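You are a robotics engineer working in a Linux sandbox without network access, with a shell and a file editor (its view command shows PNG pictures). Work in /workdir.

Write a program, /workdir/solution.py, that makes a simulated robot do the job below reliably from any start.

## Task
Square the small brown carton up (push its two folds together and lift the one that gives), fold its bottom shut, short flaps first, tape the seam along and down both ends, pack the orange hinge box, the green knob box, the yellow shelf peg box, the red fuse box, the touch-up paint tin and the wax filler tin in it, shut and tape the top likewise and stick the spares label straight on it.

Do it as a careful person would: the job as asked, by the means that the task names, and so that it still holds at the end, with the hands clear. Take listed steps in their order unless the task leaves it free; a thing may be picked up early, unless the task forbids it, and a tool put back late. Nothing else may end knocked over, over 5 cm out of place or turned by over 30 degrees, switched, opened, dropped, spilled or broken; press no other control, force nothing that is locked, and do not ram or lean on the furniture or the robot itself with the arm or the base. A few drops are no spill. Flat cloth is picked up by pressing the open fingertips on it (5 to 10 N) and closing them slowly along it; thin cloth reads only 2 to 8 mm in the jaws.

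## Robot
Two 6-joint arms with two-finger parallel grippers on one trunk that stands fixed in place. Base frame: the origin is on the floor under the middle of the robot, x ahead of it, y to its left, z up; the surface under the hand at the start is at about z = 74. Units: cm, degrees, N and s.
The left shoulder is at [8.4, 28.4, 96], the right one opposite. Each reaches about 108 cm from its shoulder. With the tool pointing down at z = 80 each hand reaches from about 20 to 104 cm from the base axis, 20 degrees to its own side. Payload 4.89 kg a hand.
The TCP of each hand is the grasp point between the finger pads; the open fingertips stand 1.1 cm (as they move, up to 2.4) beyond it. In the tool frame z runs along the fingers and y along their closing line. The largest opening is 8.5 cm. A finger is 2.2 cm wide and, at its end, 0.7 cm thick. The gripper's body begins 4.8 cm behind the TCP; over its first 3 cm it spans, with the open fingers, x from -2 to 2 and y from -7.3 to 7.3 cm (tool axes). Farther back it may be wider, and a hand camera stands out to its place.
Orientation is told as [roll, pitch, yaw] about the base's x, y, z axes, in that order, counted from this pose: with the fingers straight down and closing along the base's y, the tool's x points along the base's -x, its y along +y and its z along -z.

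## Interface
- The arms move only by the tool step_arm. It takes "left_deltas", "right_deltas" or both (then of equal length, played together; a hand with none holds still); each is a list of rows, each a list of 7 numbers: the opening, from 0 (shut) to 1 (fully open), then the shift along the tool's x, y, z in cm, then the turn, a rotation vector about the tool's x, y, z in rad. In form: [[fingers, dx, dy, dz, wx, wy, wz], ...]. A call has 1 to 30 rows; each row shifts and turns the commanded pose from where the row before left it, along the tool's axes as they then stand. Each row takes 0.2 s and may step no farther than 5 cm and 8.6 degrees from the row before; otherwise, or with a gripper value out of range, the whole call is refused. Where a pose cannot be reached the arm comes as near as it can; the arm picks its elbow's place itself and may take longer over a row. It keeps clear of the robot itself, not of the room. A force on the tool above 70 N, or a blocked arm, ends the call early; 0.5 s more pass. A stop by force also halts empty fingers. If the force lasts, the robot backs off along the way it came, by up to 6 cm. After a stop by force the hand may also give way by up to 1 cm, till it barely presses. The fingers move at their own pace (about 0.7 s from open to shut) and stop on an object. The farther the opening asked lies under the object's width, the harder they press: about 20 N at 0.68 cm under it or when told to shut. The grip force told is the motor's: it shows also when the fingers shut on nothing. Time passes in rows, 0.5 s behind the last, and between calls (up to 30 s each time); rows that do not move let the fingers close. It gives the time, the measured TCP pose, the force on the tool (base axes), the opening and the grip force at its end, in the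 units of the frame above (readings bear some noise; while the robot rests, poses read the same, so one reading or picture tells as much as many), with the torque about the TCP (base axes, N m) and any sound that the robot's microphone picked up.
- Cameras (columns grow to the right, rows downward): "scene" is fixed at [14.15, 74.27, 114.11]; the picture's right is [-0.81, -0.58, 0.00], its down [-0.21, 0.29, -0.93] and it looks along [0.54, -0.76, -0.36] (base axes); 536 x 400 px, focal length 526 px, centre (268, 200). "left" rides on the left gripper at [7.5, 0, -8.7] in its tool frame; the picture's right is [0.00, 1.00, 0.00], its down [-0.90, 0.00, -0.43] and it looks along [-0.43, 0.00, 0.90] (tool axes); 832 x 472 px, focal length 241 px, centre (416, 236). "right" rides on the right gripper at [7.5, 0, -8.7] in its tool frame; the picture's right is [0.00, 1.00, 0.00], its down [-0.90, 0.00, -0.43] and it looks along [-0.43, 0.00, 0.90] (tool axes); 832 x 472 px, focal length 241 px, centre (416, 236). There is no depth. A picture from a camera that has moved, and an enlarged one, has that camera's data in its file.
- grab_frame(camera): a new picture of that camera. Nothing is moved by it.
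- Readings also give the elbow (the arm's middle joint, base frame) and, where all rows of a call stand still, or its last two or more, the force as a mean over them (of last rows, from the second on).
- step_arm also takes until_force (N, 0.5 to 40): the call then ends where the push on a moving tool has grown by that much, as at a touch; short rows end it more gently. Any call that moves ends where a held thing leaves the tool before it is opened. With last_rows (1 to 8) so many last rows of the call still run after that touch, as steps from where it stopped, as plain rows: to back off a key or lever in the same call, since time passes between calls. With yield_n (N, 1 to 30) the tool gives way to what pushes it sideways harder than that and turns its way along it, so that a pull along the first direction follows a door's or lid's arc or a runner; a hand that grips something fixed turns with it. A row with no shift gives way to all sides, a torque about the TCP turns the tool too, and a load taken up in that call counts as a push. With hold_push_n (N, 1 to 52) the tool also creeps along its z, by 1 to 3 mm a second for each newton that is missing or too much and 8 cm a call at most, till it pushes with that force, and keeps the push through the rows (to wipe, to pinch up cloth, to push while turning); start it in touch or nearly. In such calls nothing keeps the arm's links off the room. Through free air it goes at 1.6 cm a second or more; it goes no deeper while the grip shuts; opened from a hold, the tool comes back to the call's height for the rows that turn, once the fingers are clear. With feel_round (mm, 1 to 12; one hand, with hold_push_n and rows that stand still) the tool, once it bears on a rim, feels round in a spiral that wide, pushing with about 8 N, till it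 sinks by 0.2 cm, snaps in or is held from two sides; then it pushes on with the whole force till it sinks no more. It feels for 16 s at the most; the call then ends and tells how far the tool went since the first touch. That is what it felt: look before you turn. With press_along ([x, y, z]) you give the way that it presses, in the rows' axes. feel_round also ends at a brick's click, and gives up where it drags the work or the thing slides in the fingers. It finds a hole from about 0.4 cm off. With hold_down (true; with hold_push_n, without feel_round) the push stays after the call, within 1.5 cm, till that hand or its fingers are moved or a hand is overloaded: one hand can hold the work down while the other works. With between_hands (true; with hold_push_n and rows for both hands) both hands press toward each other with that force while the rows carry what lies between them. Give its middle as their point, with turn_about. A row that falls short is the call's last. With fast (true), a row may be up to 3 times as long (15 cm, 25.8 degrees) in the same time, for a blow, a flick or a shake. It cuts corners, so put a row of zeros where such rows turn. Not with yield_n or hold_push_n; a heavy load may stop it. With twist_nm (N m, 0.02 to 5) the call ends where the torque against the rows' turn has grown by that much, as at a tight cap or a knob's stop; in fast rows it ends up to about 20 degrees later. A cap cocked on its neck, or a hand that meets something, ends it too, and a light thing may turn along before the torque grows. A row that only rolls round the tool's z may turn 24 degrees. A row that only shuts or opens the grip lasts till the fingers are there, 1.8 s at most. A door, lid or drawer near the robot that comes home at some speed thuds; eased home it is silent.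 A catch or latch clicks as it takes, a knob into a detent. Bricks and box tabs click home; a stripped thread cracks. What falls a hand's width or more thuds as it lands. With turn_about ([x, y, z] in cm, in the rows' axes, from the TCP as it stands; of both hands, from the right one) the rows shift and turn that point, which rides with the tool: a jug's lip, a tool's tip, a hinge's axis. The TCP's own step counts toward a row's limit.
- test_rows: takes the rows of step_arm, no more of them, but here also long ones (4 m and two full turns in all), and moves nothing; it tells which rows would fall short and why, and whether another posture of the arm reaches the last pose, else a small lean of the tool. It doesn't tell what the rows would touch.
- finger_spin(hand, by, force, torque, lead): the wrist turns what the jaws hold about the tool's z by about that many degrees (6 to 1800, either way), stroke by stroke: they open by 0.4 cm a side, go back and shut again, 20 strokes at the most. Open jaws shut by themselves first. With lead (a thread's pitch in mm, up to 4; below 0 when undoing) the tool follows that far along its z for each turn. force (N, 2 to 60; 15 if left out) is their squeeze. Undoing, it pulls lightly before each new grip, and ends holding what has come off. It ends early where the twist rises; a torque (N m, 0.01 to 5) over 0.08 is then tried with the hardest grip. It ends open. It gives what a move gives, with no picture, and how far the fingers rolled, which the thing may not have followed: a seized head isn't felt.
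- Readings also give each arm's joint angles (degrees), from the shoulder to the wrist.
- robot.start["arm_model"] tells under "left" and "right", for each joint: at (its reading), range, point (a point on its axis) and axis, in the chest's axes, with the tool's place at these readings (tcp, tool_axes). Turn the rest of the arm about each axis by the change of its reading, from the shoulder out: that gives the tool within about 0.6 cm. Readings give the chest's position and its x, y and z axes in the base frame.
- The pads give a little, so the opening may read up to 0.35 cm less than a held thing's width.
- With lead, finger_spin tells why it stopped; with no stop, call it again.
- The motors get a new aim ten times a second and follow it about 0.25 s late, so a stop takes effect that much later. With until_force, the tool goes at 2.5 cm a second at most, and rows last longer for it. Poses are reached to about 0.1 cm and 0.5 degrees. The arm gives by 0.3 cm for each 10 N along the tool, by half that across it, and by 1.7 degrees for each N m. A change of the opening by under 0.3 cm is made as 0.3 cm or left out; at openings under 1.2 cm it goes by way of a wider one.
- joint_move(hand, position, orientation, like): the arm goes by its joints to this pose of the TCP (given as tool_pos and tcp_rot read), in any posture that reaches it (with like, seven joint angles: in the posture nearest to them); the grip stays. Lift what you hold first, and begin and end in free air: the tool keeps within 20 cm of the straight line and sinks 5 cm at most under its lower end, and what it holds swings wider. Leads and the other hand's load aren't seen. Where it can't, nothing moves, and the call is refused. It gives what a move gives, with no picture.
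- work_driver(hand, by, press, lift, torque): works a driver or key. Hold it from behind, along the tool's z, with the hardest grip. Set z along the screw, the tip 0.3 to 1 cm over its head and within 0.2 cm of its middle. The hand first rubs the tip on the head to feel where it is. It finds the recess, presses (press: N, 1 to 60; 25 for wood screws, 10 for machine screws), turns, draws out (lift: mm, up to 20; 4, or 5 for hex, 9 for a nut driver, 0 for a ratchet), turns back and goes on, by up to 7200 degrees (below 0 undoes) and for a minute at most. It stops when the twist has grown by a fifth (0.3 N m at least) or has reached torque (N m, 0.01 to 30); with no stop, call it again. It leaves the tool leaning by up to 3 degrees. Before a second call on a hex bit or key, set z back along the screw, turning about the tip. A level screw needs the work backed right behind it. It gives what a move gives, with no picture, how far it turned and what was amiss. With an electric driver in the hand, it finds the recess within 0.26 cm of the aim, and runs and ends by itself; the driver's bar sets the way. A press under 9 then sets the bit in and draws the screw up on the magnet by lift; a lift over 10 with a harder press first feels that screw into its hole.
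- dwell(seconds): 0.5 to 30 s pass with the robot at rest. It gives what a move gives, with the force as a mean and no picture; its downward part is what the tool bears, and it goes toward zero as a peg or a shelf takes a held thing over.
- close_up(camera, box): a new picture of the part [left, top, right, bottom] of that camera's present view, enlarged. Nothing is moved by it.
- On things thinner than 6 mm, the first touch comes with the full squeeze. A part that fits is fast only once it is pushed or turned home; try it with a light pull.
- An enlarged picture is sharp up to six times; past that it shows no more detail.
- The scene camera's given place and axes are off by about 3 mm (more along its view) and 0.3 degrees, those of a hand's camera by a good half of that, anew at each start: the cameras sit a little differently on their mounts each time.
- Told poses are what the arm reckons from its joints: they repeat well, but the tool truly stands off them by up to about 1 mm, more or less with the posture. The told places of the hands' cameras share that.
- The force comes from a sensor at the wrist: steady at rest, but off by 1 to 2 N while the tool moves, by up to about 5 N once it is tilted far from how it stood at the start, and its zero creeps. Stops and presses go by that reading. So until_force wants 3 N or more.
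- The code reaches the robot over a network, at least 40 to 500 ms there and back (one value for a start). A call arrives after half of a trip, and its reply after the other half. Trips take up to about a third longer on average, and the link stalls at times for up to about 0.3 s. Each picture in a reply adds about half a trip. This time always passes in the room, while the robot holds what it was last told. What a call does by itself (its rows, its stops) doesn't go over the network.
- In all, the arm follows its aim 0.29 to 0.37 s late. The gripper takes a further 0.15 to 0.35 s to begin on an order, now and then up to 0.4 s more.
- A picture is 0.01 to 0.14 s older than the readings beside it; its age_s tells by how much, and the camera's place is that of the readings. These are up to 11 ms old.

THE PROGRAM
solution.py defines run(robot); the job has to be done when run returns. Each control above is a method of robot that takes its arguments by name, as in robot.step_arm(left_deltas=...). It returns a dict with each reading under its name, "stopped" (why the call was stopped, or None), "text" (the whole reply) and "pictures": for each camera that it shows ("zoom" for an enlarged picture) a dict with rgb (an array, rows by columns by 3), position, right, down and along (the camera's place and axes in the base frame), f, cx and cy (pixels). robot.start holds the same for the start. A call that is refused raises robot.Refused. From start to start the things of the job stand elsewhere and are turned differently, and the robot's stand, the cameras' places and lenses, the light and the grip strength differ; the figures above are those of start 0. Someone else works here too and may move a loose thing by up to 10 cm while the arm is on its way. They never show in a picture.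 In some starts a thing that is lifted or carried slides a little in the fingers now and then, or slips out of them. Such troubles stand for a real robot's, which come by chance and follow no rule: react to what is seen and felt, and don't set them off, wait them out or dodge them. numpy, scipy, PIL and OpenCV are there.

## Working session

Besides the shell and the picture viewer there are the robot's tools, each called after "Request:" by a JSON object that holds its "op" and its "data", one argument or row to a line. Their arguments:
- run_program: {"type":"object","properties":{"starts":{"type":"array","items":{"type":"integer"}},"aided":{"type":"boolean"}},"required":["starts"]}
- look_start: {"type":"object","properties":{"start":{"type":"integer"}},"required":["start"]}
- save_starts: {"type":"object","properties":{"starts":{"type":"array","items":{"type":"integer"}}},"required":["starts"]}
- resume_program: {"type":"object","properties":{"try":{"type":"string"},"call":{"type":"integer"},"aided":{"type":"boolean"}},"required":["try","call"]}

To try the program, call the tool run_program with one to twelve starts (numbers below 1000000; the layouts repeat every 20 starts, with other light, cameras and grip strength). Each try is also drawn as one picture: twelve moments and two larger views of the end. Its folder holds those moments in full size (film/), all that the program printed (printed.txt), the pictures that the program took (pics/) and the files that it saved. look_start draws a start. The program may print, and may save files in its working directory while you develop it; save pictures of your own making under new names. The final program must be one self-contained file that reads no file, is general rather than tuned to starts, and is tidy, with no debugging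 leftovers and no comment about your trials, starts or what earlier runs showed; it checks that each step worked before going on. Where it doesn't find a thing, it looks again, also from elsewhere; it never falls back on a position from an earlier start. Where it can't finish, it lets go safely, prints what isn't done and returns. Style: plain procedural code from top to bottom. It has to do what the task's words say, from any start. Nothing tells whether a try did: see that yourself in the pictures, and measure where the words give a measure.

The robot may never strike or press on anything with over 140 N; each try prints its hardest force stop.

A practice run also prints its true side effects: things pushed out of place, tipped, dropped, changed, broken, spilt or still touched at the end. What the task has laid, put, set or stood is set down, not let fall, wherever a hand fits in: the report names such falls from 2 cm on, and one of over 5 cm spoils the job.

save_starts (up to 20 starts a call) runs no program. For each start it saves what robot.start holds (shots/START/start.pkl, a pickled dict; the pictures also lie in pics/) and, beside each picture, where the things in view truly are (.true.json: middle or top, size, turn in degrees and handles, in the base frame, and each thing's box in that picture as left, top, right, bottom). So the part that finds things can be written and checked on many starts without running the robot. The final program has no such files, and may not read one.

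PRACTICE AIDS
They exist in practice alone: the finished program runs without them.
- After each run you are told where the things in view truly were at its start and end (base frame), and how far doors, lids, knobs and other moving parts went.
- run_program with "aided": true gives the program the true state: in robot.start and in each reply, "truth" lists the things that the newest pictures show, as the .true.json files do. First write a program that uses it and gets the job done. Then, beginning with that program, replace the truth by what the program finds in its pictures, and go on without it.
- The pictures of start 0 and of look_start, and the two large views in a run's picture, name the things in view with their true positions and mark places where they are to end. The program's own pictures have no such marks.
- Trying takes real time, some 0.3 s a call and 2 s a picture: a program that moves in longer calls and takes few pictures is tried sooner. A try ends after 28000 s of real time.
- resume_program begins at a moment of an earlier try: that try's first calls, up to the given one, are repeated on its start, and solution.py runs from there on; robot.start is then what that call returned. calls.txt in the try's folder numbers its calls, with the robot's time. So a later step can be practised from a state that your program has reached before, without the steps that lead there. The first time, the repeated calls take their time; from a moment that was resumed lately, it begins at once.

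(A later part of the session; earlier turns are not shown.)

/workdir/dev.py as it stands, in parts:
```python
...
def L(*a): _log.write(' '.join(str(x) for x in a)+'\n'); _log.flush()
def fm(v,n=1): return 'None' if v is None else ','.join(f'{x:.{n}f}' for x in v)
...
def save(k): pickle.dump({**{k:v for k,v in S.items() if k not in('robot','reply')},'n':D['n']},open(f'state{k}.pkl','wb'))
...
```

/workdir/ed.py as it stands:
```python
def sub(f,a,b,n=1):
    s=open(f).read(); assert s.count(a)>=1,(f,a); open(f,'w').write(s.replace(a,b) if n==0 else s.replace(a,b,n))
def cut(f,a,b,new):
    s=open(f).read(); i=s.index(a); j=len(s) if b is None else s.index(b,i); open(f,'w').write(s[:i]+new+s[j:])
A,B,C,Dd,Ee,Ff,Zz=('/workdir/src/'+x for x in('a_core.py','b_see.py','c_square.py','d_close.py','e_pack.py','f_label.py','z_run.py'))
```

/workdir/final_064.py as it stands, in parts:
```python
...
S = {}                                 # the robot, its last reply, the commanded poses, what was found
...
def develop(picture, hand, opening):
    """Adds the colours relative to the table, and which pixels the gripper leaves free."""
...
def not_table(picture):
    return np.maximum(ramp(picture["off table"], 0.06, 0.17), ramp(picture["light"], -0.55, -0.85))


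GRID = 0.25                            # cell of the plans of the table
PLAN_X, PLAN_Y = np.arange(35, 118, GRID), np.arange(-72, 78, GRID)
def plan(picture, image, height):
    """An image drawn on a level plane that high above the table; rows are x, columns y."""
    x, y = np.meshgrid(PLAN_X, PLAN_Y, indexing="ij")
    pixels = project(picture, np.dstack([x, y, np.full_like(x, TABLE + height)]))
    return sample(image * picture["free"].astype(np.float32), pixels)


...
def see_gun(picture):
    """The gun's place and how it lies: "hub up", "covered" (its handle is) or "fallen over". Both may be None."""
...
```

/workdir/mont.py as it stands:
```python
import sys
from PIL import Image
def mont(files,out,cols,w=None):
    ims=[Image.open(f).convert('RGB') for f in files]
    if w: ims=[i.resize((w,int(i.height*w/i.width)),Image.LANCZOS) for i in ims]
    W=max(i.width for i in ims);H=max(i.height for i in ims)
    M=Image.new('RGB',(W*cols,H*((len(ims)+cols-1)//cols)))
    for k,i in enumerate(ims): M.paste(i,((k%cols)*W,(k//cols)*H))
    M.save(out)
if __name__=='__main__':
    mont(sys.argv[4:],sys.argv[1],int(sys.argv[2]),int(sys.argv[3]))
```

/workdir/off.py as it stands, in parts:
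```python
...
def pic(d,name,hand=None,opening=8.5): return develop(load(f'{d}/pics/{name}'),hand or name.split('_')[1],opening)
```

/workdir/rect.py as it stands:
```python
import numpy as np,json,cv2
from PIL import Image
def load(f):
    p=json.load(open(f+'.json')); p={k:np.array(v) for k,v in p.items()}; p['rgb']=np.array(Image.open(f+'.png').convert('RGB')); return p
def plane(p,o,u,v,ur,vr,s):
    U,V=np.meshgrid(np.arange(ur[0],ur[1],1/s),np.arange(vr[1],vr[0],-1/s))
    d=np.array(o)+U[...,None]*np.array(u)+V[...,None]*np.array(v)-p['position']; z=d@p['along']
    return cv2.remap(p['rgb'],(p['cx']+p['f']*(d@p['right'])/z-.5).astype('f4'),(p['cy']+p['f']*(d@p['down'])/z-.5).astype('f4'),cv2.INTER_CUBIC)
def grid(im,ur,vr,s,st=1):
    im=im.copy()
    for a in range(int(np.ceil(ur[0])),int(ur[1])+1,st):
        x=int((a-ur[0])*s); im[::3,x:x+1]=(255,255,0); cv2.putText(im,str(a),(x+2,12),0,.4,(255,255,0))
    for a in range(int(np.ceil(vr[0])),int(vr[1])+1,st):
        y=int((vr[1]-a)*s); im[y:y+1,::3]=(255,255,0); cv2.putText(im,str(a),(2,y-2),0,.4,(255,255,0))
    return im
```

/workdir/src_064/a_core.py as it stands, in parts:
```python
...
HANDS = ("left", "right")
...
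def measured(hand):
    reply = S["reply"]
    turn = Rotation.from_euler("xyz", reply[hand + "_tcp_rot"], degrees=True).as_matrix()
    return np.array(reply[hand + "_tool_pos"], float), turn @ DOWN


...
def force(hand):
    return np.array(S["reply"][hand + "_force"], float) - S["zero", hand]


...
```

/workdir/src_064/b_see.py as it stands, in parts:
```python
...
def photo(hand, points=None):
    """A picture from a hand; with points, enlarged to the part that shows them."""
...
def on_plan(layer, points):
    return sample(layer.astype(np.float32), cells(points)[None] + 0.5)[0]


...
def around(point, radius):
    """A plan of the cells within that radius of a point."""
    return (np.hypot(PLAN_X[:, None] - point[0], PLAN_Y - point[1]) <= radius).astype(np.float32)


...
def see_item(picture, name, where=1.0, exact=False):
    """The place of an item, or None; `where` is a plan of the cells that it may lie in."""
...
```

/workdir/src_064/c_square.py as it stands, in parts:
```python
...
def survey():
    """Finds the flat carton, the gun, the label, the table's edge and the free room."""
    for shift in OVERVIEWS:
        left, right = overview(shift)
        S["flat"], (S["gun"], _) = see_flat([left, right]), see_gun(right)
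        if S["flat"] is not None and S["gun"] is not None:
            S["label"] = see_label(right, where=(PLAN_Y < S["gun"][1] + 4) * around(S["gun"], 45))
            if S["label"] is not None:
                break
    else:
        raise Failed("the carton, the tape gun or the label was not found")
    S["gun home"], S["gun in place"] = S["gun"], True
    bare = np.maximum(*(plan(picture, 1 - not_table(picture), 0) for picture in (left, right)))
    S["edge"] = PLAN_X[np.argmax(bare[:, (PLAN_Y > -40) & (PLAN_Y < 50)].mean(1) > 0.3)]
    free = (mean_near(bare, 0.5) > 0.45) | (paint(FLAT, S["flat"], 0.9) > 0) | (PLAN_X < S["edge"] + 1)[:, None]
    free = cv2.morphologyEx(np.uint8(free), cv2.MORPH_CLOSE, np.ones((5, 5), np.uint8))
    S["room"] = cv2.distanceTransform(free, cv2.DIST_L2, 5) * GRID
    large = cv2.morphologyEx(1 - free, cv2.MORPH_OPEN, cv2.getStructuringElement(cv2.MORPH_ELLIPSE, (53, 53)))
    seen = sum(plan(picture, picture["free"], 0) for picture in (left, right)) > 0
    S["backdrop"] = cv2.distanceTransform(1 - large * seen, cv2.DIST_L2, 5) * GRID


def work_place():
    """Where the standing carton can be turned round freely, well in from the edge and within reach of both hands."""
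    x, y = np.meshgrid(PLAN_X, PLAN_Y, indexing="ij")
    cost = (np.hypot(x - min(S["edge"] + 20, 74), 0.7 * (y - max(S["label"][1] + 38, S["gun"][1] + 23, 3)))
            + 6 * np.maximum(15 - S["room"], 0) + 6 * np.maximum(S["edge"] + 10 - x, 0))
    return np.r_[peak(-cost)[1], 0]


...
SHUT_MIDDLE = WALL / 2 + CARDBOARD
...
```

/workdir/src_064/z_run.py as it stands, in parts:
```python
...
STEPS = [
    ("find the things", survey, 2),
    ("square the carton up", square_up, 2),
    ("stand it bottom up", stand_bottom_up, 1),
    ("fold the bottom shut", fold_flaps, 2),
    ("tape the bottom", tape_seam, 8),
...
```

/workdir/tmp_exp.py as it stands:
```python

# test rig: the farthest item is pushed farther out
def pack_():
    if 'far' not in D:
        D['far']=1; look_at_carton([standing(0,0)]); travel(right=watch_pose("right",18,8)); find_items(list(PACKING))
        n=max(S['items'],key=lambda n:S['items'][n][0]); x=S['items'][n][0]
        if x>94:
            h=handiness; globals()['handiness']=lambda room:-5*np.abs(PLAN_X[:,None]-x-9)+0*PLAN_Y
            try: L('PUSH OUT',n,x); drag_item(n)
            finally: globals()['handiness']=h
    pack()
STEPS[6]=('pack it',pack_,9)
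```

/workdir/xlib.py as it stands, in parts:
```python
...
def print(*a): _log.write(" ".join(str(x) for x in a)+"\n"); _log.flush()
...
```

View /workdir/v/a.png

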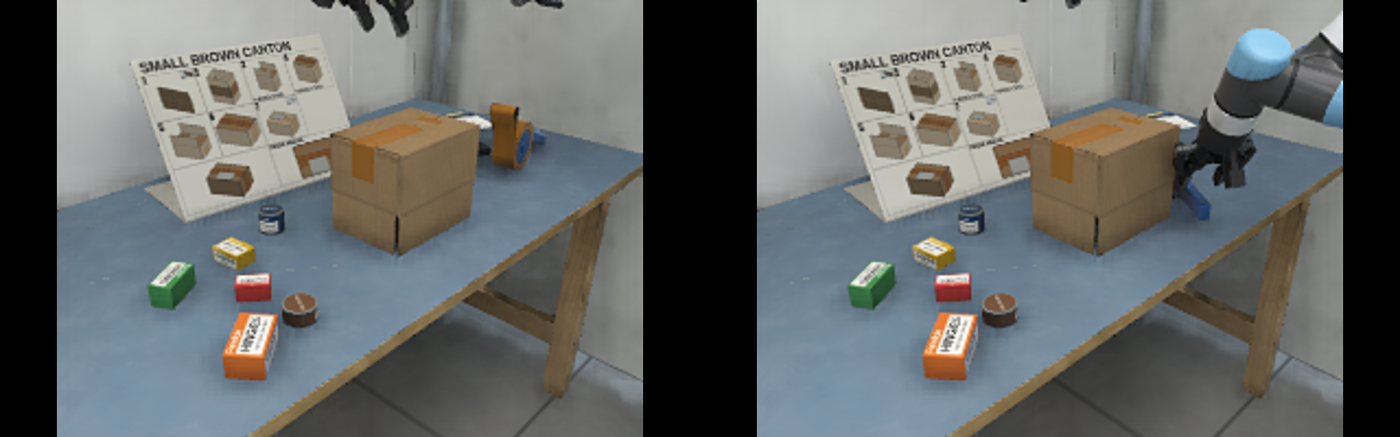

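```bash
cd /workdir && cat off.py; python3 - <<'EOF'
exec(open('/workdir/final_064.py').read())
import json,glob
from PIL import Image
def load(f,hand):
    j=json.load(open(f[:-4]+'.json')); p={k:np.array(v) if isinstance(v,list) else v for k,v in j.items()}
    p['rgb']=np.array(Image.open(f).convert('RGB'))
    if 'f' not in p: print(j)
    return develop(p,hand,8.5)
PLAN_Y=np.arange(-100,100,GRID)
for d in sorted(glob.glob('runs/06[04]_start*'),key=lambda d:int(d.split('start')[1])%20):
    S.clear()
    l,r=load(d+'/pics/003_left.png','left'),load(d+'/pics/004_right.png','right')
    bare=np.maximum(*(plan(p,1-not_table(p),0) for p in (l,r)))
    edge=PLAN_X[np.argmax(bare[:, (PLAN_Y > -40) & (PLAN_Y < 50)].mean(1) > 0.3)]
    prof=bare[(PLAN_X>edge+2)&(PLAN_X<edge+25)].mean(0)>0.5
    g=see_gun(r)[0]
    print(d[5:],int(d.split('start')[1])%20,edge,PLAN_Y[np.argmax(prof)],PLAN_Y[len(prof)-1-np.argmax(prof[::-1])],g.round(0))
EOF
```

```text
import glob,json,sys,pickle
exec(''.join(open(f).read() for f in sorted(glob.glob('/workdir/src/*.py'))))
from PIL import Image
from rect import load
np.set_printoptions(precision=2,suppress=True,linewidth=220)
def state(run,k):
    d=glob.glob(f'/workdir/runs/{run:03d}_*')[0]; S.clear(); S.update(pickle.load(open(f'{d}/state{k}.pkl','rb'))); return d
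def pic(d,name,hand=None,opening=8.5): return develop(load(f'{d}/pics/{name}'),hand or name.split('_')[1],opening)
064_start100 0 44.75 -77.5 63.25 [ 57. -37.   2.]
060_start80 0 44.75 -77.0 63.25 [ 57. -37.   2.]
060_start81 1 55.5 -76.5 63.0 [ 68. -37.   2.]
064_start101 1 55.0 -77.0 63.25 [ 67. -37.   2.]
064_start102 2 60.0 -72.25 83.5 [ 69. -32.   6.]
060_start82 2 60.25 -71.5 68.25 [ 70. -31.   6.]
060_start83 3 55.0 -77.25 63.5 [ 67. -37.  -1.]
060_start84 4 50.0 -66.75 73.5 [ 63. -27.   1.]
060_start85 5 60.0 -67.25 73.5 [ 75. -26.  13.]
060_start86 6 50.0 -57.25 83.5 [ 60. -18.   3.]
060_start87 7 45.0 -72.25 67.75 [ 63. -34.  -6.]
060_start88 8 50.5 -71.5 68.5 [ 61. -30.   8.]
060_start89 9 50.25 -66.25 73.25 [ 62. -27.   2.]
060_start90 10 45.0 -62.0 78.0 [ 59. -25.   0.]
064_start91 11 60.0 -71.5 68.5 [ 75. -32.  -6.]
064_start92 12 45.25 -71.5 68.0 [ 61. -30.   0.]
064_start93 13 60.5 -62.25 78.5 [ 71. -19. -10.]
064_start94 14 50.0 -57.25 83.0 [ 65. -18.   3.]
064_start95 15 60.0 -62.0 78.25 [ 77. -22.   4.]
064_start96 16 55.0 -57.5 83.0 [ 67. -14.  -0.]
064_start97 17 49.75 -62.0 78.0 [ 62. -19. -14.]
064_start98 18 50.25 -57.5 83.5 [ 64. -19.   3.]
064_start99 19 50.25 -62.25 77.5 [ 64. -21.  13.]
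060_start79 19 50.0 -62.25 77.75 [ 64. -21.  13.]
```

```bash
cd /workdir && python3 - <<'EOF'
import json,glob,numpy as np
fs=[f for f in sorted(glob.glob('runs/064_start95/pics/*_left.json'),key=lambda f:int(f.split('/')[-1].split('_')[0])) if 330<int(f.split('/')[-1].split('_')[0])<900]
for f in fs:
    j=json.load(open(f)); 
    print(f.split('/')[-1][:3], np.round(j['position'],0), np.round(j['along'],1),end=' | ')
EOF
```

```text
332 [73. 65. 95.] [ 0.3 -0.3 -0.9] | 349 [ 74.  27. 117.] [ 0.  -0.7 -0.7] | 354 [ 61.  32. 130.] [ 0.6 -0.  -0.8] | 357 [72. 65. 95.] [ 0.3 -0.3 -0.9] | 374 [82. 52. 95.] [ 0.2 -0.4 -0.9] | 399 [89. 45. 92.] [ 0.6 -0.1 -0.8] | 409 [89. 45. 93.] [ 0.6 -0.  -0.8] | 414 [99. 41. 94.] [ 0.4  0.4 -0.8] | 423 [ 61.  32. 130.] [ 0.6 -0.  -0.8] | 426 [99. 40. 95.] [ 0.4  0.4 -0.8] | 436 [ 61.  32. 130.] [ 0.6 -0.  -0.8] | 439 [99. 40. 95.] [ 0.4  0.4 -0.8] | 448 [ 61.  32. 130.] [ 0.6 -0.  -0.8] | 452 [101.  54.  95.] [ 0.3 -0.4 -0.9] | 461 [ 62.  32. 130.] [ 0.6 -0.  -0.8] | 464 [101.  54.  95.] [ 0.3 -0.4 -0.9] | 474 [ 61.  32. 130.] [ 0.6 -0.  -0.8] | 477 [101.  54.  95.] [ 0.3 -0.4 -0.9] | 486 [ 61.  32. 130.] [ 0.6 -0.  -0.8] | 490 [101.  53.  95.] [ 0.3 -0.4 -0.9] | 499 [ 61.  32. 130.] [ 0.6 -0.  -0.8] | 502 [101.  53.  95.] [ 0.3 -0.4 -0.9] | 517 [ 74.  27. 117.] [ 0.  -0.7 -0.7] | 522 [ 61.  32. 130.] [ 0.6 -0.  -0.8] | 525 [101.  52.  95.] [ 0.3 -0.4 -0.9] | 534 [ 61.  32. 130.] [ 0.6 -0.  -0.8] | 538 [100.  37.  95.] [ 0.4  0.4 -0.8] | 547 [ 61.  32. 130.] [ 0.6 -0.  -0.8] | 550 [99. 37. 95.] [ 0.4  0.4 -0.8] | 560 [ 61.  32. 130.] [ 0.6 -0.  -0.8] | 563 [99. 37. 95.] [ 0.4  0.4 -0.8] | 572 [ 61.  32. 130.] [ 0.6  0.  -0.8] | 575 [99. 37. 95.] [ 0.4  0.4 -0.8] | 586 [ 62.  32. 130.] [ 0.6  0.  -0.8] | 589 [99. 37. 95.] [ 0.4  0.4 -0.8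] | 599 [ 61.  32. 130.] [ 0.6 -0.  -0.8] | 602 [99. 37. 95.] [ 0.4  0.4 -0.8] | 613 [ 61.  32. 130.] [ 0.6 -0.  -0.8] | 616 [99. 37. 95.] [ 0.4  0.4 -0.8] | 625 [ 61.  32. 130.] [ 0.6  0.  -0.8] | 628 [99. 37. 95.] [ 0.4  0.4 -0.8] | 639 [ 62.  32. 130.] [ 0.5 -0.  -0.8] | 642 [99. 37. 95.] [ 0.4  0.4 -0.8] | 657 [ 74.  27. 117.] [ 0.  -0.7 -0.7] | 662 [ 61.  32. 130.] [ 0.6 -0.  -0.8] | 665 [99. 37. 94.] [ 0.4  0.4 -0.8] | 676 [ 61.  32. 130.] [ 0.6 -0.  -0.8] | 679 [99. 37. 95.] [ 0.4  0.4 -0.8] | 689 [ 62.  32. 130.] [ 0.5  0.  -0.8] | 692 [99. 37. 95.] [ 0.4  0.4 -0.8] | 703 [ 62.  32. 130.] [ 0.5 -0.  -0.8] | 706 [101.  52.  95.] [ 0.3 -0.4 -0.9] | 715 [ 61.  32. 129.] [ 0.6 -0.  -0.8] | 718 [101.  52.  95.] [ 0.3 -0.4 -0.9] | 727 [ 62.  32. 130.] [ 0.5 -0.  -0.8] | 731 [101.  52.  95.] [ 0.3 -0.4 -0.9] | 740 [ 62.  32. 130.] [ 0.6  0.  -0.8] | 743 [99. 36. 94.] [ 0.4  0.4 -0.8] | 752 [ 62.  32. 130.] [ 0.6  0.  -0.8] | 755 [99. 36. 94.] [ 0.4  0.4 -0.8] | 766 [ 62.  32. 130.] [ 0.6 -0.  -0.8] | 769 [90. 46. 93.] [ 0.6 -0.  -0.8] | 784 [77. 28. 95.] [ 0.1  0.4 -0.9] | 801 [85. 56. 96.] [ 0.4 -0.  -0.9] | 817 [ 74.  27. 117.] [-0.  -0.7 -0.7] | 830 [ 74.  27. 117.] [ 0.  -0.7 -0.7] | 844 [ 74.  27. 115.] [ 0.  -0.7 -0.7] | 856 [ 74.  27. 115.] [ 0.  -0.7 -0.7] | 
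```

```bash
cd /workdir && P=runs/064_start95/pics; python3 mont.py v/a.png 3 520 $P/354_left.png $P/399_left.png $P/409_left.png $P/414_left.png $P/426_left.png $P/452_left.png $P/502_left.png $P/550_left.png $P/642_left.png $P/755_left.png $P/769_left.png $P/784_left.png
```

```text
(no output)
```

View /workdir/v/a.png

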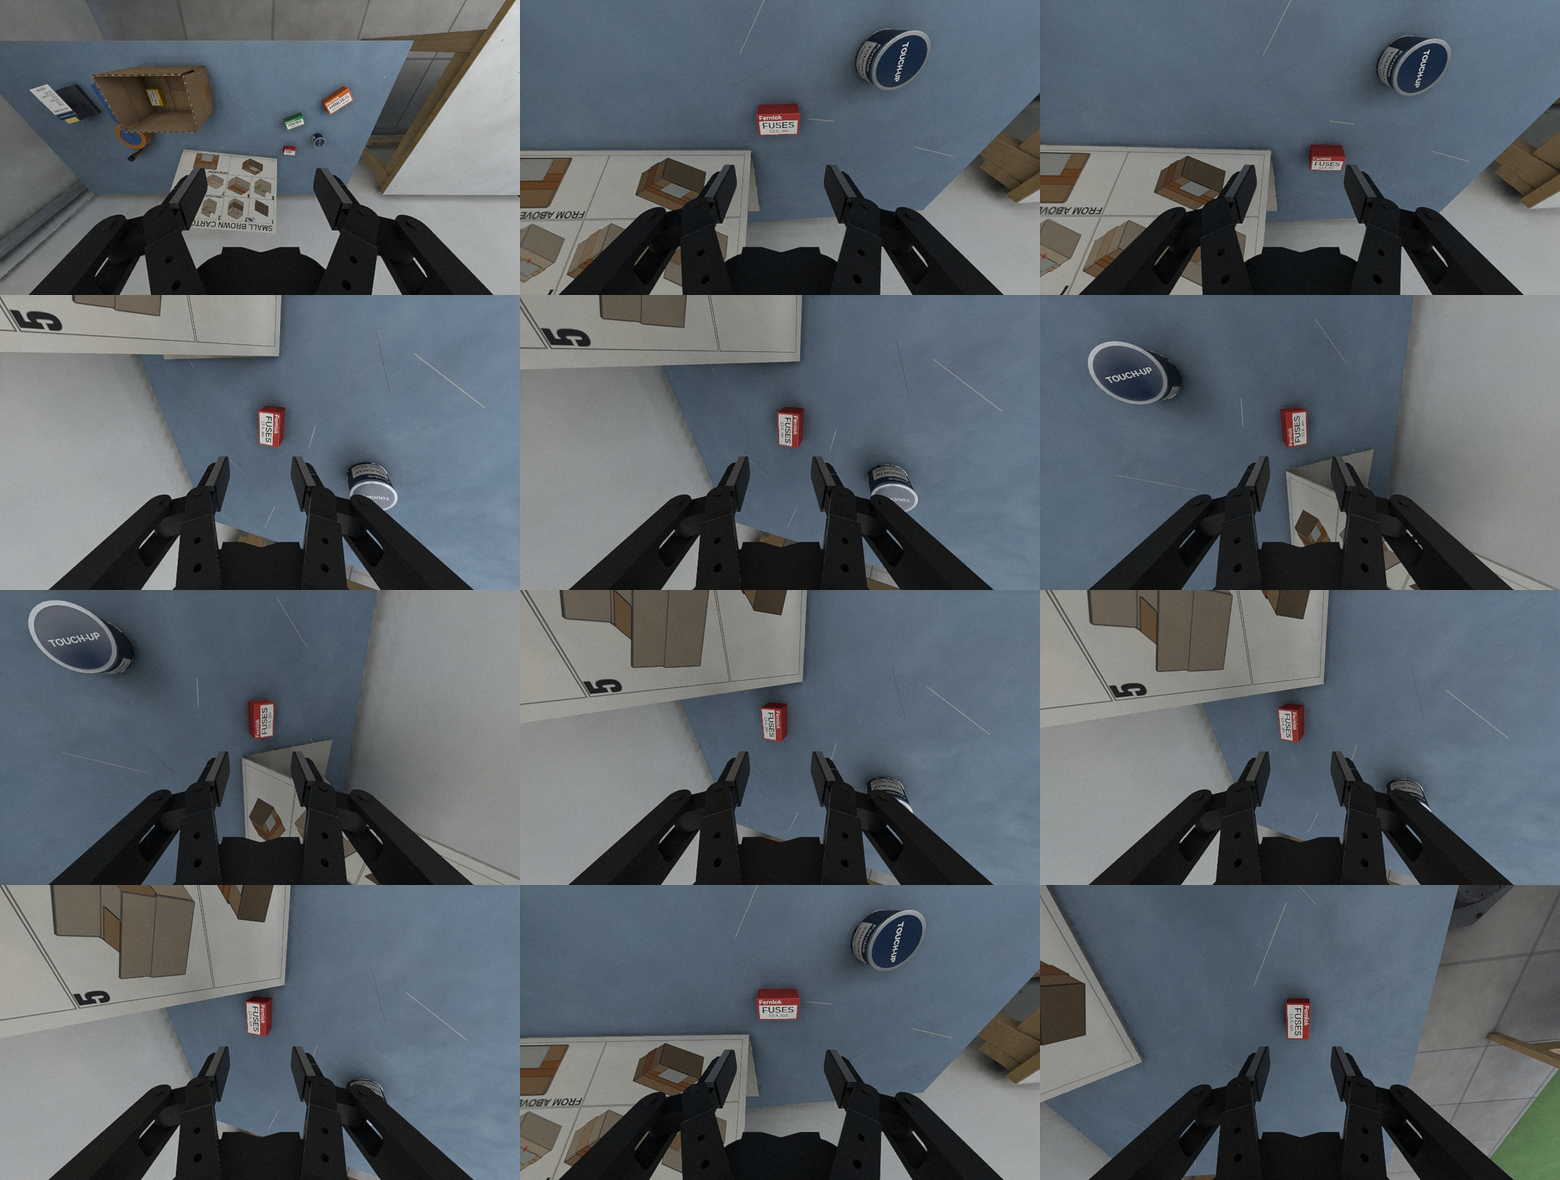

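```bash
cd /workdir && cat > p1.py <<'EOF'
from ed import *
sub(C,'''    S["edge"] = PLAN_X[np.argmax(bare[:, (PLAN_Y > -40) & (PLAN_Y < 50)].mean(1) > 0.3)]
''','''    S["edge"] = PLAN_X[np.argmax(bare[:, (PLAN_Y > -40) & (PLAN_Y < 50)].mean(1) > 0.3)]
    S["right end"] = PLAN_Y[np.argmax(bare[np.abs(PLAN_X - S["edge"] - 12) < 10].mean(0) > 0.5)]
''')
EOF
python3 p1.py; cat > mkstate.py <<'EOF'
"""mkstate.py RUN_START PIC 'python overrides' -> state for resuming a FINAL run at the call of picture PIC (prints call); then mk.py LAST {step}F{call} RUN_START @call"""
from off import *
import os
r,s=sys.argv[1].split('_'); d=f'/workdir/runs/{int(r):03d}_start{s}'
pics=sorted(glob.glob(d+'/pics/*.png'),key=lambda f:int(os.path.basename(f).split('_')[0]))[3:]
calls=[int(l.split()[0]) for l in open(d+'/calls.txt') if l.split()[3] in('grab_frame','close_up')]
call=dict(zip([int(os.path.basename(f).split('_')[0]) for f in pics],calls))[int(sys.argv[2])]
S.update(items={},packed=set(),lost={})
overview=lambda sh:[pic(d,'003_left'),pic(d,'004_right')]
survey(); S['work']=work_place(); S['carton']=S['work'].copy(); S['middle']=SHUT_MIDDLE
for h in HANDS: S['load',h]=None; S['zero',h]=np.zeros(3)
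exec(sys.argv[3]); S['n']=call
pickle.dump(S,open(f'{d}/stateF{call}.pkl','wb')); print('call',call,S['work'],S['right end'])
EOF
python3 mkstate.py 64_95 409 "S['packed']=set(list(PACKING)[:4])"; python3 mkstate.py 64_95 399 "S['packed']=set(list(PACKING)[:4])"; python3 - <<'EOF'
from off import *
d='/workdir/runs/064_start95'
S.update(pickle.load(open(sorted(glob.glob(d+'/stateF*.pkl'))[0],'rb')))
for n in (399,409,414,426,439,452,464,477,490,502,525,538,550,563,642,665,706,743,755,769):
    p=pic(d,f'{n}_left',opening=5.2); pl=see_item(p,'red fuse box',around((103,44),13)); print(n,pl, on_plan(S['backdrop'],pl[None]))
EOF
```

```text
Traceback (most recent call last):
  File "/workdir/mkstate.py", line 10, in <module>
    survey(); S['work']=work_place(); S['carton']=S['work'].copy(); S['middle']=SHUT_MIDDLE
    ~~~~~~^^
  File "<string>", line 605, in survey
  File "<string>", line 595, in overview
  File "<string>", line 255, in raise_hands
KeyError: 'left'
Traceback (most recent call last):
  File "/workdir/mkstate.py", line 10, in <module>
    survey(); S['work']=work_place(); S['carton']=S['work'].copy(); S['middle']=SHUT_MIDDLE
    ~~~~~~^^
  File "<string>", line 605, in survey
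  File "<string>", line 595, in overview
  File "<string>", line 255, in raise_hands
KeyError: 'left'
Traceback (most recent call last):
  File "<stdin>", line 3, in <module>
IndexError: list index out of range
```

```bash
cd /workdir && sed -i "s/^overview=lambda/import off; off.overview=lambda/" mkstate.py && python3 mkstate.py 64_95 409 "S['packed']=set(list(PACKING)[:4])"; python3 - <<'EOF'
from off import *
d='/workdir/runs/064_start95'
S.update(pickle.load(open(sorted(glob.glob(d+'/stateF*.pkl'))[0],'rb')))
for n in (399,409,414,426,439,452,464,477,490,502,525,538,550,563,642,665,706,743,755,769):
    p=pic(d,f'{n}_left',opening=5.2); pl=see_item(p,'red fuse box',around((103,44),13)); print(n,pl, on_plan(S['backdrop'],pl[None]))
EOF
```

```text
call 360 [74.   3.5  0. ] -62.0
399 [98.96 44.57 85.44] [9.37]
409 [105.8   48.21  82.92] [8.75]
414 [105.98  47.94  82.82] [8.44]
426 [106.24  47.5   82.99] [7.94]
439 [106.55  47.14  82.94] [7.52]
452 [107.06  47.23  83.09] [7.51]
464 [107.44  46.89  83.01] [7.1]
477 [107.7   46.45  83.22] [6.61]
490 [108.01  46.06  83.17] [6.16]
502 [108.27  45.77  83.27] [5.81]
525 [108.51  45.43  83.34] [5.42]
538 [108.63  44.61  83.66] [4.58]
550 [108.87  44.61  83.34] [4.53]
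563 [109.09  44.57  83.25] [4.45]
642 [109.5   44.47  82.96] [4.27]
665 [109.75  44.46  82.96] [4.21]
706 [106.95  45.28  83.5 ] [5.68]
743 [108.04  43.46  83.43] [3.6]
755 [108.3   43.45  82.88] [3.48]
769 [99.21 44.88 82.87] [9.4]
```

```bash
cd /workdir && cat > tmp_exp.py <<'EOF'

_drag=drag_item
def drag_item(name):
    D['k']=D.get('k',0)+1
    if D['k']>2: raise SystemExit
    g=go
    def go_(**k):
        r=g(**k); L('     go to',fm(k['left'][0]),'z',fm(k['left'][1][:,2],2),'x',fm(k['left'][1][:,0],2),'->',fm(measured('left')[0]),'F',fm(force('left')),str(r)[:40]); 
        if 'until_force' in k: photo('left'); L('      ',D['truth'][name]['centre'],D['truth'][name]['tilt'])
        return r
    globals()['go']=go_
    try: _drag(name)
    finally: globals()['go']=g
STEPS[6]=('pack it',pack,1)
def let_go(): pass
EOF
sed -i 's/raise SystemExit/raise Failed("stop")/' tmp_exp.py; python3 mk.py 6 6F360 64_95 @360 x
```

```text
resume runs/064_start95 call 360
```

Request:
{"op": "resume_program", "data": {
  "try": "064_start95",
  "call": 360,
  "aided": true
}}

```text
start 95: the program ran to its end; ended at 848 s after 39 calls; force stops 0; side effects: none; picture: runs/065_start95/film.png
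truly, at the start (base frame, cm): small brown carton middle [79.6, 13.4, 74.2], turned -105.0 degrees; orange hinge box middle [77.4, 58.9, 75.8], turned 129.0 degrees; small brown carton inside top [75.3, 14.5, 81.6], turned -105.0 degrees; green knob box middle [85.3, 44.8, 75.8], turned 113.0 degrees; yellow shelf peg box middle [91.5, 34.7, 75.3], turned 86.0 degrees; red fuse box middle [99.2, 44.5, 75.4], turned 85.0 degrees; touch-up paint tin middle [93.6, 55.7, 76.0], turned 7.0 degrees; wax filler tin middle [77.2, 35.8, 75.2], turned -39.0 degrees; spares label middle [76.8, -34.4, 81.5], turned -76.0 degrees; small brown carton back bottom flap middle [67.3, 1.7, 75.1], turned to 0.0 degrees (shut 90.0, open 0.0); small brown carton right bottom flap middle [66.8, -1.5, 74.4], turned to -0.0 degrees (shut 90.0, open 0.0); small brown carton left bottom flap middle [72.4, 18.7, 74.8], turned to 0.0 degrees (shut 90.0, open 0.0); small brown carton front bottom flap middle [71.1, 15.7, 74.2], turned to 0.0 degrees (shut 90.0, open 0.0); small brown carton back wall middle [75.7, -0.6, 75.1], turned to 178.0 degrees (shut 90.0, open 0.0); small brown carton left wall middle [80.4, 16.5, 74.8], turned to 2.0 degrees (shut 90.0, open 0.0); small brown carton back top flap middle [84.1, -2.9, 75.1], turned to 0.0 degrees (shut 90.0, open 0.0)
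truly, at the end (base frame, cm): small brown carton middle [66.8, 3.4, 79.2], turned 90.0 degrees; orange hinge box middle [70.7, 3.0, 76.5], turned 92.0 degrees; green knob box middle [77.4, 3.6, 76.4], turned 92.0 degrees; red fuse box middle [106.7, 47.4, 75.4], turned 83.0 degrees; touch-up paint tin middle [93.6, 55.7, 76.0], turned 7.0 degrees; wax filler tin middle [74.4, 11.1, 75.9], turned 51.0 degrees; carton leaflet middle [111.5, 17.6, 87.3], turned -97.0 degrees; small brown carton left top flap middle [74.3, -7.2, 87.6], turned to 0.0 degrees (shut 90.0, open 0.0); small brown carton front top flap middle [66.9, 3.4, 88.0], turned to 1.1 degrees (shut 90.0, open 0.0); small brown carton back top flap middle [81.7, 3.5, 88.0], turned to 0.1 degrees (shut 90.0, open 0.0); small brown carton left wall middle [74.3, -7.2, 79.2], turned to 89.9 degrees (shut 90.0, open 0.0); small brown carton right top flap middle [74.1, 14.1, 87.6], turned to -0.0 degrees (shut 90.0, open 0.0); blue tape gun middle [86.8, -19.0, 76.9], turned 4.0 degrees; small brown carton right wall middle [74.2, 14.1, 79.2], turned to 89.9 degrees (shut 90.0, open 0.0)
truly, parts that move: small brown carton back bottom flap turns from 90 (shut) to 0 (open) degrees: 0 at the start, 0 to 90.3 on the way, 90.3 at the end; small brown carton right bottom flap turns from 90 (shut) to 0 (open) degrees: -0 at the start, -0 to 170.8 on the way, 89.9 at the end; small brown carton left bottom flap turns from 90 (shut) to 0 (open) degrees: 0 at the start, 0 to 152.6 on the way, 89.9 at the end; small brown carton front bottom flap turns from 90 (shut) to 0 (open) degrees: 0 at the start, 0 to 90.3 on the way, 90.3 at the end; small brown carton back wall turns from 90 (shut) to 0 (open) degrees: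 178 at the start, 45 to 178 on the way, 90.1 at the end; small brown carton left wall turns from 90 (shut) to 0 (open) degrees: 2 at the start, 2 to 135 on the way, 89.9 at the end; small brown carton back top flap turns from 90 (shut) to 0 (open) degrees: 0 at the start, 0 to 1.3 on the way, 0.1 at the end; small brown carton left top flap turns from 90 (shut) to 0 (open) degrees: 0 at the start, 0 to 0 on the way, 0 at the end
Trouble at the step 'pack it': stop.
Not done: pack it.
```

```bash
cd /workdir && cut -c1-200 runs/065_start95/log.txt
```

```text
== 6 pack it (call 360, clock 768, real 723) 
  #364 see_carton 74.43,3.52,1.02 true c 66.8,3.4,79.2 y90.0 t90 ltf=0 ftf=1 btf=0 lw=90 bw=90 rtf=-0 rw=90
  #366 see_carton 74.39,3.06,0.99 true c 66.8,3.4,79.2 y90.0 t90 ltf=0 ftf=1 btf=0 bw=90 rtf=-0 rw=90 rbf=90
  #368 see_item red t0 err -0.05,0.07,-0.74
  #368 see_item tou t0 err -0.11,0.02,0.00
  #371 see_item red t0 err -0.04,-0.21,-0.35
     go to 100.7,47.8,98.0 z 0.37,-0.00,-0.93 x -0.12,-0.99,-0.05 -> 100.7,47.9,98.0 F -0.5,1.3,0.0 None
     go to 104.7,47.9,98.0 z 0.54,-0.00,-0.84 x -0.84,0.00,-0.54 -> 104.7,48.0,98.0 F -0.5,1.3,-0.1 None
     go to 104.7,47.9,82.6 z 0.54,-0.00,-0.84 x -0.84,0.00,-0.54 -> 104.6,48.0,82.6 F -1.2,1.4,0.4 None
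     go to 104.7,47.9,78.6 z 0.54,-0.00,-0.84 x -0.84,0.00,-0.54 -> 104.6,48.0,79.4 F -0.5,1.2,1.4 stopped in row 19 (left hand): the force
       [106.0, 48.1, 75.4] 0
     go to 104.6,48.0,79.1 z 0.54,0.00,-0.84 x -0.84,-0.00,-0.54 -> 104.6,48.0,79.3 F -1.5,1.4,5.1 None
     go to 95.7,46.8,79.1 z 0.54,0.00,-0.84 x -0.84,-0.00,-0.54 -> 95.6,46.8,79.1 F -0.7,1.8,0.5 None
       [106.4, 47.8, 75.4] 0
  #379 drag_item red to 95.6,46.8,79.1 F -0.7,1.8,0.5
  #382 see_item red t0 err -0.16,-0.04,-0.91
  #385 see_item red t0 err -0.08,-0.25,-0.10
     go to 100.8,47.4,98.0 z 0.37,-0.00,-0.93 x -0.13,-0.99,-0.05 -> 100.8,47.5,97.9 F -0.2,1.3,0.1 None
     go to 105.0,47.6,98.0 z 0.54,-0.00,-0.84 x -0.84,0.00,-0.54 -> 105.0,47.6,97.9 F -1.5,1.4,0.6 None
     go to 105.0,47.6,82.6 z 0.54,-0.00,-0.84 x -0.84,0.00,-0.54 -> 105.0,47.6,82.6 F -1.2,1.1,0.6 None
     go to 105.0,47.6,78.6 z 0.54,-0.00,-0.84 x -0.84,0.00,-0.54 -> 105.0,47.6,79.4 F -0.7,1.2,1.3 stopped in row 19 (left hand): the force
       [106.4, 47.8, 75.4] 0
     go to 105.0,47.6,79.1 z 0.54,-0.00,-0.84 x -0.84,0.00,-0.54 -> 105.0,47.6,79.3 F -2.0,1.2,5.2 None
     go to 96.1,46.3,79.1 z 0.54,-0.00,-0.84 x -0.84,0.00,-0.54 -> 96.0,46.4,79.1 F -0.4,1.3,0.0 None
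       [106.7, 47.4, 75.4] 0
  #393 drag_item red to 96.0,46.4,79.1 F -0.4,1.3,0.0
  #396 see_item red t0 err -0.05,0.02,0.14
  #399 see_item red t0 err 0.12,0.22,-0.12
FAILED #399 Failed('stop')
== end (call 399, clock 848, real 796) 
```

```bash
cd /workdir && cat > piclist.py <<'EOF'
import json,glob,sys,os,numpy as np
r,s=sys.argv[1].split('_'); d=f'/workdir/runs/{int(r):03d}_start{s}'
pics=sorted(glob.glob(d+'/pics/*.json'),key=lambda f:int(os.path.basename(f).split('_')[0]))[3:]
calls=[l.split()[:2] for l in open(d+'/calls.txt') if l.split()[3] in('grab_frame','close_up')]
for f,c in zip(pics,calls):
    if int(sys.argv[2])<=int(c[0])<=int(sys.argv[3]): print(f'c{c[0]}',os.path.basename(f)[:-5],*np.int32(np.round(json.load(open(f))['position'])),end=' | ')
EOF
python3 piclist.py 64_101 420 640; echo; python3 piclist.py 64_100 420 640
```

```text
c423 475_left 72 26 117 | c424 476_right 72 -22 117 | c437 489_left 73 26 115 | c438 490_right 73 -22 115 | c441 493_right 55 -38 95 | c448 501_left 73 26 115 | c451 504_zoom 73 26 115 | c453 506_zoom 73 26 115 | c506 561_right 55 -38 95 | c509 564_left 72 26 115 | c510 565_right 73 -21 115 | c519 574_left 72 26 110 | c520 575_right 72 -22 110 | c529 585_left 72 26 110 | c530 586_right 72 -22 110 | c540 596_left 72 26 115 | c541 597_right 72 -21 115 | c544 600_right 56 -38 95 | c551 607_left 72 26 115 | c554 611_zoom 72 26 115 | c556 613_zoom 72 26 115 | c602 660_right 55 -38 95 | c606 664_left 72 26 115 | c607 665_right 72 -22 115 | c609 667_left 72 26 110 | c610 668_right 72 -22 110 | c612 670_right 70 -50 102 | c622 681_zoom 69 28 105 | 
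c423 476_left 65 23 115 | c424 477_right 66 -25 115 | c427 480_right 46 -38 95 | c434 487_left 65 23 115 | c437 490_zoom 65 23 115 | c486 541_right 46 -38 95 | c490 545_left 65 23 115 | c491 546_right 65 -25 115 | c500 556_left 65 23 110 | c501 557_right 65 -25 110 | c510 566_left 65 23 110 | c511 567_right 65 -25 110 | c521 577_left 65 23 115 | c522 578_right 65 -25 115 | c525 582_right 46 -38 95 | c532 589_left 65 23 115 | c535 592_zoom 65 23 115 | c537 594_zoom 65 23 115 | c589 648_right 46 -38 95 | c593 652_left 65 23 115 | c594 653_right 65 -24 115 | c596 655_left 65 23 110 | c597 656_right 65 -25 110 | c599 658_right 60 -50 102 | c609 668_zoom 61 24 105 | 
```

```bash
cd /workdir && for r in "101 453 507" "101 556 603" "100 437 487" "100 537 590"; do set -- $r; echo "== $r"; awk -v a=$2 -v b=$3 '$1>=a&&$1<=b{if(p)printf "%.1f%s ", $2-p,($4=="step_arm"?"":"*"); p=$2}' runs/064_start$1/calls.txt; echo; done
```

```text
== 101 453 507
1.8 4.0 0.9 1.0 1.7 1.1 3.4 0.9 1.7 1.9 3.3 1.8 3.0 0.9 1.0 0.9 1.0 1.6 1.5 1.6 1.5 1.0 0.9 2.0 1.2 1.5 1.0 1.7 1.8 1.7 1.8 1.7 1.6 1.2 2.2 0.9 1.0 1.6 1.4 0.9 1.0 6.0 5.3 1.1 1.5 2.4 1.5 3.2 1.5 1.8 1.8 1.5 0.2* 1.7 
== 101 556 603
1.8 3.4 1.0 2.1 1.2 4.3 1.0 0.9 1.8 3.2 1.2 3.8 1.6 1.1 2.0 2.0 2.1 1.0 1.0 1.5 1.6 1.5 2.1 1.2 1.0 1.5 1.0 1.8 0.9 1.8 1.7 1.8 0.9 1.8 1.6 1.1 2.2 1.0 5.9 5.3 2.4 1.5 2.2 0.9 1.6 0.2* 1.7 
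== 100 437 487
2.1 3.5 1.1 1.2 1.7 1.4 5.1 1.3 1.1 1.1 2.7 1.3 3.5 1.2 1.1 1.1 1.1 1.8 1.1 1.2 1.7 1.7 1.2 1.1 1.8 2.6 1.3 1.1 1.2 1.7 2.0 1.1 1.9 2.0 2.0 1.1 1.9 1.6 1.6 2.6 1.1 6.0 5.6 2.3 1.8 2.3 1.1 1.7 0.4* 1.9 
== 100 537 590
2.2 3.5 1.2 1.7 1.3 5.1 1.1 1.2 1.1 2.8 1.4 3.6 1.2 1.1 1.1 1.3 1.7 1.1 1.1 1.2 1.8 1.1 1.1 1.1 1.8 1.1 1.1 1.2 1.8 2.3 1.3 1.1 1.1 1.8 1.9 1.9 1.9 1.9 1.1 1.9 1.8 1.5 2.3 1.2 6.3 5.5 2.2 1.5 2.4 1.1 1.7 0.3* 2.0 
```

```bash
cd /workdir && sed -n '490,503p' runs/064_start101/calls.txt | tr '\n' ';'; cat > solution.py <<'EOF'
from PIL import Image
def run(robot):
    s=robot.start
    for k in s:
        if k not in('pictures','text','arm_model','truth'): print(k,s[k])
    print(s.get('text','')[:300])
    r=robot.close_up(camera='scene',box=[250,40,536,260]); Image.fromarray(r['pictures']['zoom']['rgb']).save('z.png')
    print([t for t in r['truth'] if 'gun' in t['name']])
    raise RuntimeError('probe only')
EOF
```

```text
490 899.2 s step_arm;491 900.8 s step_arm;492 902.2 s step_arm;493 903.1 s step_arm;494 904.1 s step_arm;495 910.1 s step_arm;496 915.4 s step_arm;497 916.5 s step_arm;498 918.0 s step_arm;499 920.4 s step_arm;500 921.9 s step_arm;501 925.1 s step_arm;502 926.6 s step_arm;503 928.4 s step_arm;
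```

Request:
{"op": "resume_program", "data": {
  "try": "064_start101",
  "call": 497,
  "aided": true
}}

```text
start 101: the program crashed; ended at 917 s after 1 calls; force stops 0; side effects: spares gun is still touched; picture: runs/066_start101/film.png
truly, at the start (base frame, cm): small brown carton middle [73.5, 0.2, 74.2], turned -90.0 degrees; orange hinge box middle [60.5, 30.3, 75.8], turned 127.0 degrees; small brown carton inside top [69.0, 0.2, 81.6], turned -90.0 degrees; green knob box middle [80.8, 37.0, 75.8], turned 162.0 degrees; yellow shelf peg box middle [89.8, 5.6, 75.3], turned 47.0 degrees; red fuse box middle [68.0, 19.1, 75.4], turned 166.0 degrees; touch-up paint tin middle [78.7, 17.1, 76.0], turned -12.0 degrees; wax filler tin middle [90.7, 35.9, 75.2], turned -136.0 degrees; spares label middle [79.2, -49.5, 81.5], turned -90.0 degrees; blue tape gun middle [76.3, -35.1, 76.9], turned 2.0 degrees; small brown carton back bottom flap middle [64.7, -14.3, 75.1], turned to 0.0 degrees (shut 90.0, open 0.0); small brown carton back wall middle [73.5, -14.3, 75.1], turned to 178.0 degrees (shut 90.0, open 0.0); small brown carton back top flap middle [82.3, -14.3, 75.1], turned to 0.0 degrees (shut 90.0, open 0.0); label dispenser middle [80.7, -49.5, 77.7], turned -90.0 degrees; small brown carton front bottom flap middle [64.7, 0.2, 74.2], turned to 0.0 degrees (shut 90.0, open 0.0); small brown carton left bottom flap middle [65.1, 3.5, 74.8], turned to 0.0 degrees (shut 90.0, open 0.0)
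truly, at the end (base frame, cm): small brown carton middle [65.0, 2.4, 79.2], turned 91.0 degrees; orange hinge box middle [69.2, 2.4, 76.5], turned 89.0 degrees; small brown carton inside top [72.4, 2.4, 74.8], turned 91.0 degrees; green knob box middle [76.0, 2.4, 76.3], turned 90.0 degrees; yellow shelf peg box middle [74.3, -5.1, 76.0], turned 1.0 degrees; red fuse box middle [76.2, 2.3, 79.5], turned 91.0 degrees; touch-up paint tin middle [69.3, 2.3, 80.3], turned -81.0 degrees; wax filler tin middle [72.5, 9.6, 75.9], turned -62.0 degrees; spares label middle [79.2, -49.5, 81.5], turned -90.0 degrees; blue tape gun middle [76.8, -35.1, 76.9], turned 2.0 degrees; label dispenser middle [80.7, -49.5, 77.7], turned -90.0 degrees; small brown carton right top flap middle [72.3, 9.3, 83.9], turned to 90.0 degrees (shut 90.0, open 0.0); small brown carton front top flap middle [68.7, 2.4, 84.3], turned to 90.3 degrees (shut 90.0, open 0.0); small brown carton back top flap middle [76.2, 2.1, 84.3], turned to 90.3 degrees (shut 90.0, open 0.0); small brown carton left top flap middle [72.6, -4.7, 83.9], turned to 90.0 degrees (shut 90.0, open 0.0); small brown carton right wall middle [72.4, 13.0, 79.2], turned to 91.3 degrees (shut 90.0, open 0.0)
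truly, parts that move: small brown carton back bottom flap turns from 90 (shut) to 0 (open) degrees: 0 at the start, 0 to 90.3 on the way, 90 at the end; small brown carton back wall turns from 90 (shut) to 0 (open) degrees: 178 at the start, 45 to 178 on the way, 88.7 at the end; small brown carton back top flap turns from 90 (shut) to 0 (open) degrees: 0 at the start, -0.1 to 90.3 on the way, 90.3 at the end; small brown carton front bottom flap turns from 90 (shut) to 0 (open) degrees: 0 at the start, 0 to 90.3 on the way, 90 at the end; small brown carton left bottom flap turns from 90 (shut) to 0 (open) degrees: 0 at the start, 0 to 162 on the way, 89.8 at the end; small brown carton left wall turns from 90 (shut) to 0 (open) degrees: 2 at the start, 2 to 135 on the way, 91.3 at the end; small brown carton left top flap turns from 90 (shut) to 0 (open) degrees: 0 at the start, 0 to 153 on the way, 90 at the end; small brown carton front top flap turns from 90 (shut) to 0 (open) degrees: 0 at the start, -0.2 to 90.3 on the way, 90.3 at the end
stopped stopped in row 2 (right hand): the force on the tool changed by as much as was asked; the commanded pose now lies on the row's line, as far along as the tool got
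clock 916.5
left_tool_pos [72.36, 9.28, 105.95]
left_tcp_rot [-0.3, -30.2, -88.9]
left_force [0.5, -0.9, 1.3]
left_moment [0.17, 0.05, -0.06]
left_width 6.01
left_gripper_force 0.0
left_joint angles [6.1, 27.4, 0.0, 73.7, 105.0, 60.0, -81.9]
left_elbow [25.39, 39.21, 133.68]
right_tool_pos [70.46, -37.09, 78.86]
right_tcp_rot [0.4, -35.0, 1.8]
right_force [-0.4, -1.4, -1.6]
right_moment [0.12, -0.1, 0.12]
right_width 2.2
right_gripper_force 23.0
right_joint angles [-10.4, 38.0, 0.0, 120.2, 192.5, 82.6, -10.1]
right_elbow [31.9, -46.11, 129.5]
right joints allow a turn about the tool's z of [180.0, -160.0]
chest position [0.0, -0.02, 96.0]
chest axes [[1.0, 0.0, -0.0001], [0.0, 1.0, 0.0001], [0.0001, -0.0001, 1.0]]
stopped in row 2 (right hand) the force on the tool changed by as much as was asked; the commanded pose now lies on the row's line, as far along as the tool got
clock: 916.5
left_tool_pos: [72.36, 9.28, 105.95]
left_tcp_rot: [-0.3, -30.2, -88.9]
left_force: [0.5, -0.9, 1.3]
left_moment: [0.17, 0.05, -0.06]
left_width: 6.01
left_gripper_force: 0.0
left_joint angles: [6.1, 27.4, 0.0, 73.7, 105.0, 60.0, -81.9]
left_elbow: [25.39, 39.21, 133.68]
right_tool_pos:
[{'name': 'blue tape gun', 'centre': [76.8, -35.1, 76.9], 'size': [30.7, 12.5, 5.8], 'yaw': 2.0, 'tilt': 0, 'foot_top_z': [74.0, 79.8], 'handles': [[67.5, -37.2, 76.9]]}]
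Traceback (most recent call last):
  File "solution.py", line 9, in run
    raise RuntimeError('probe only')
RuntimeError: probe only
```

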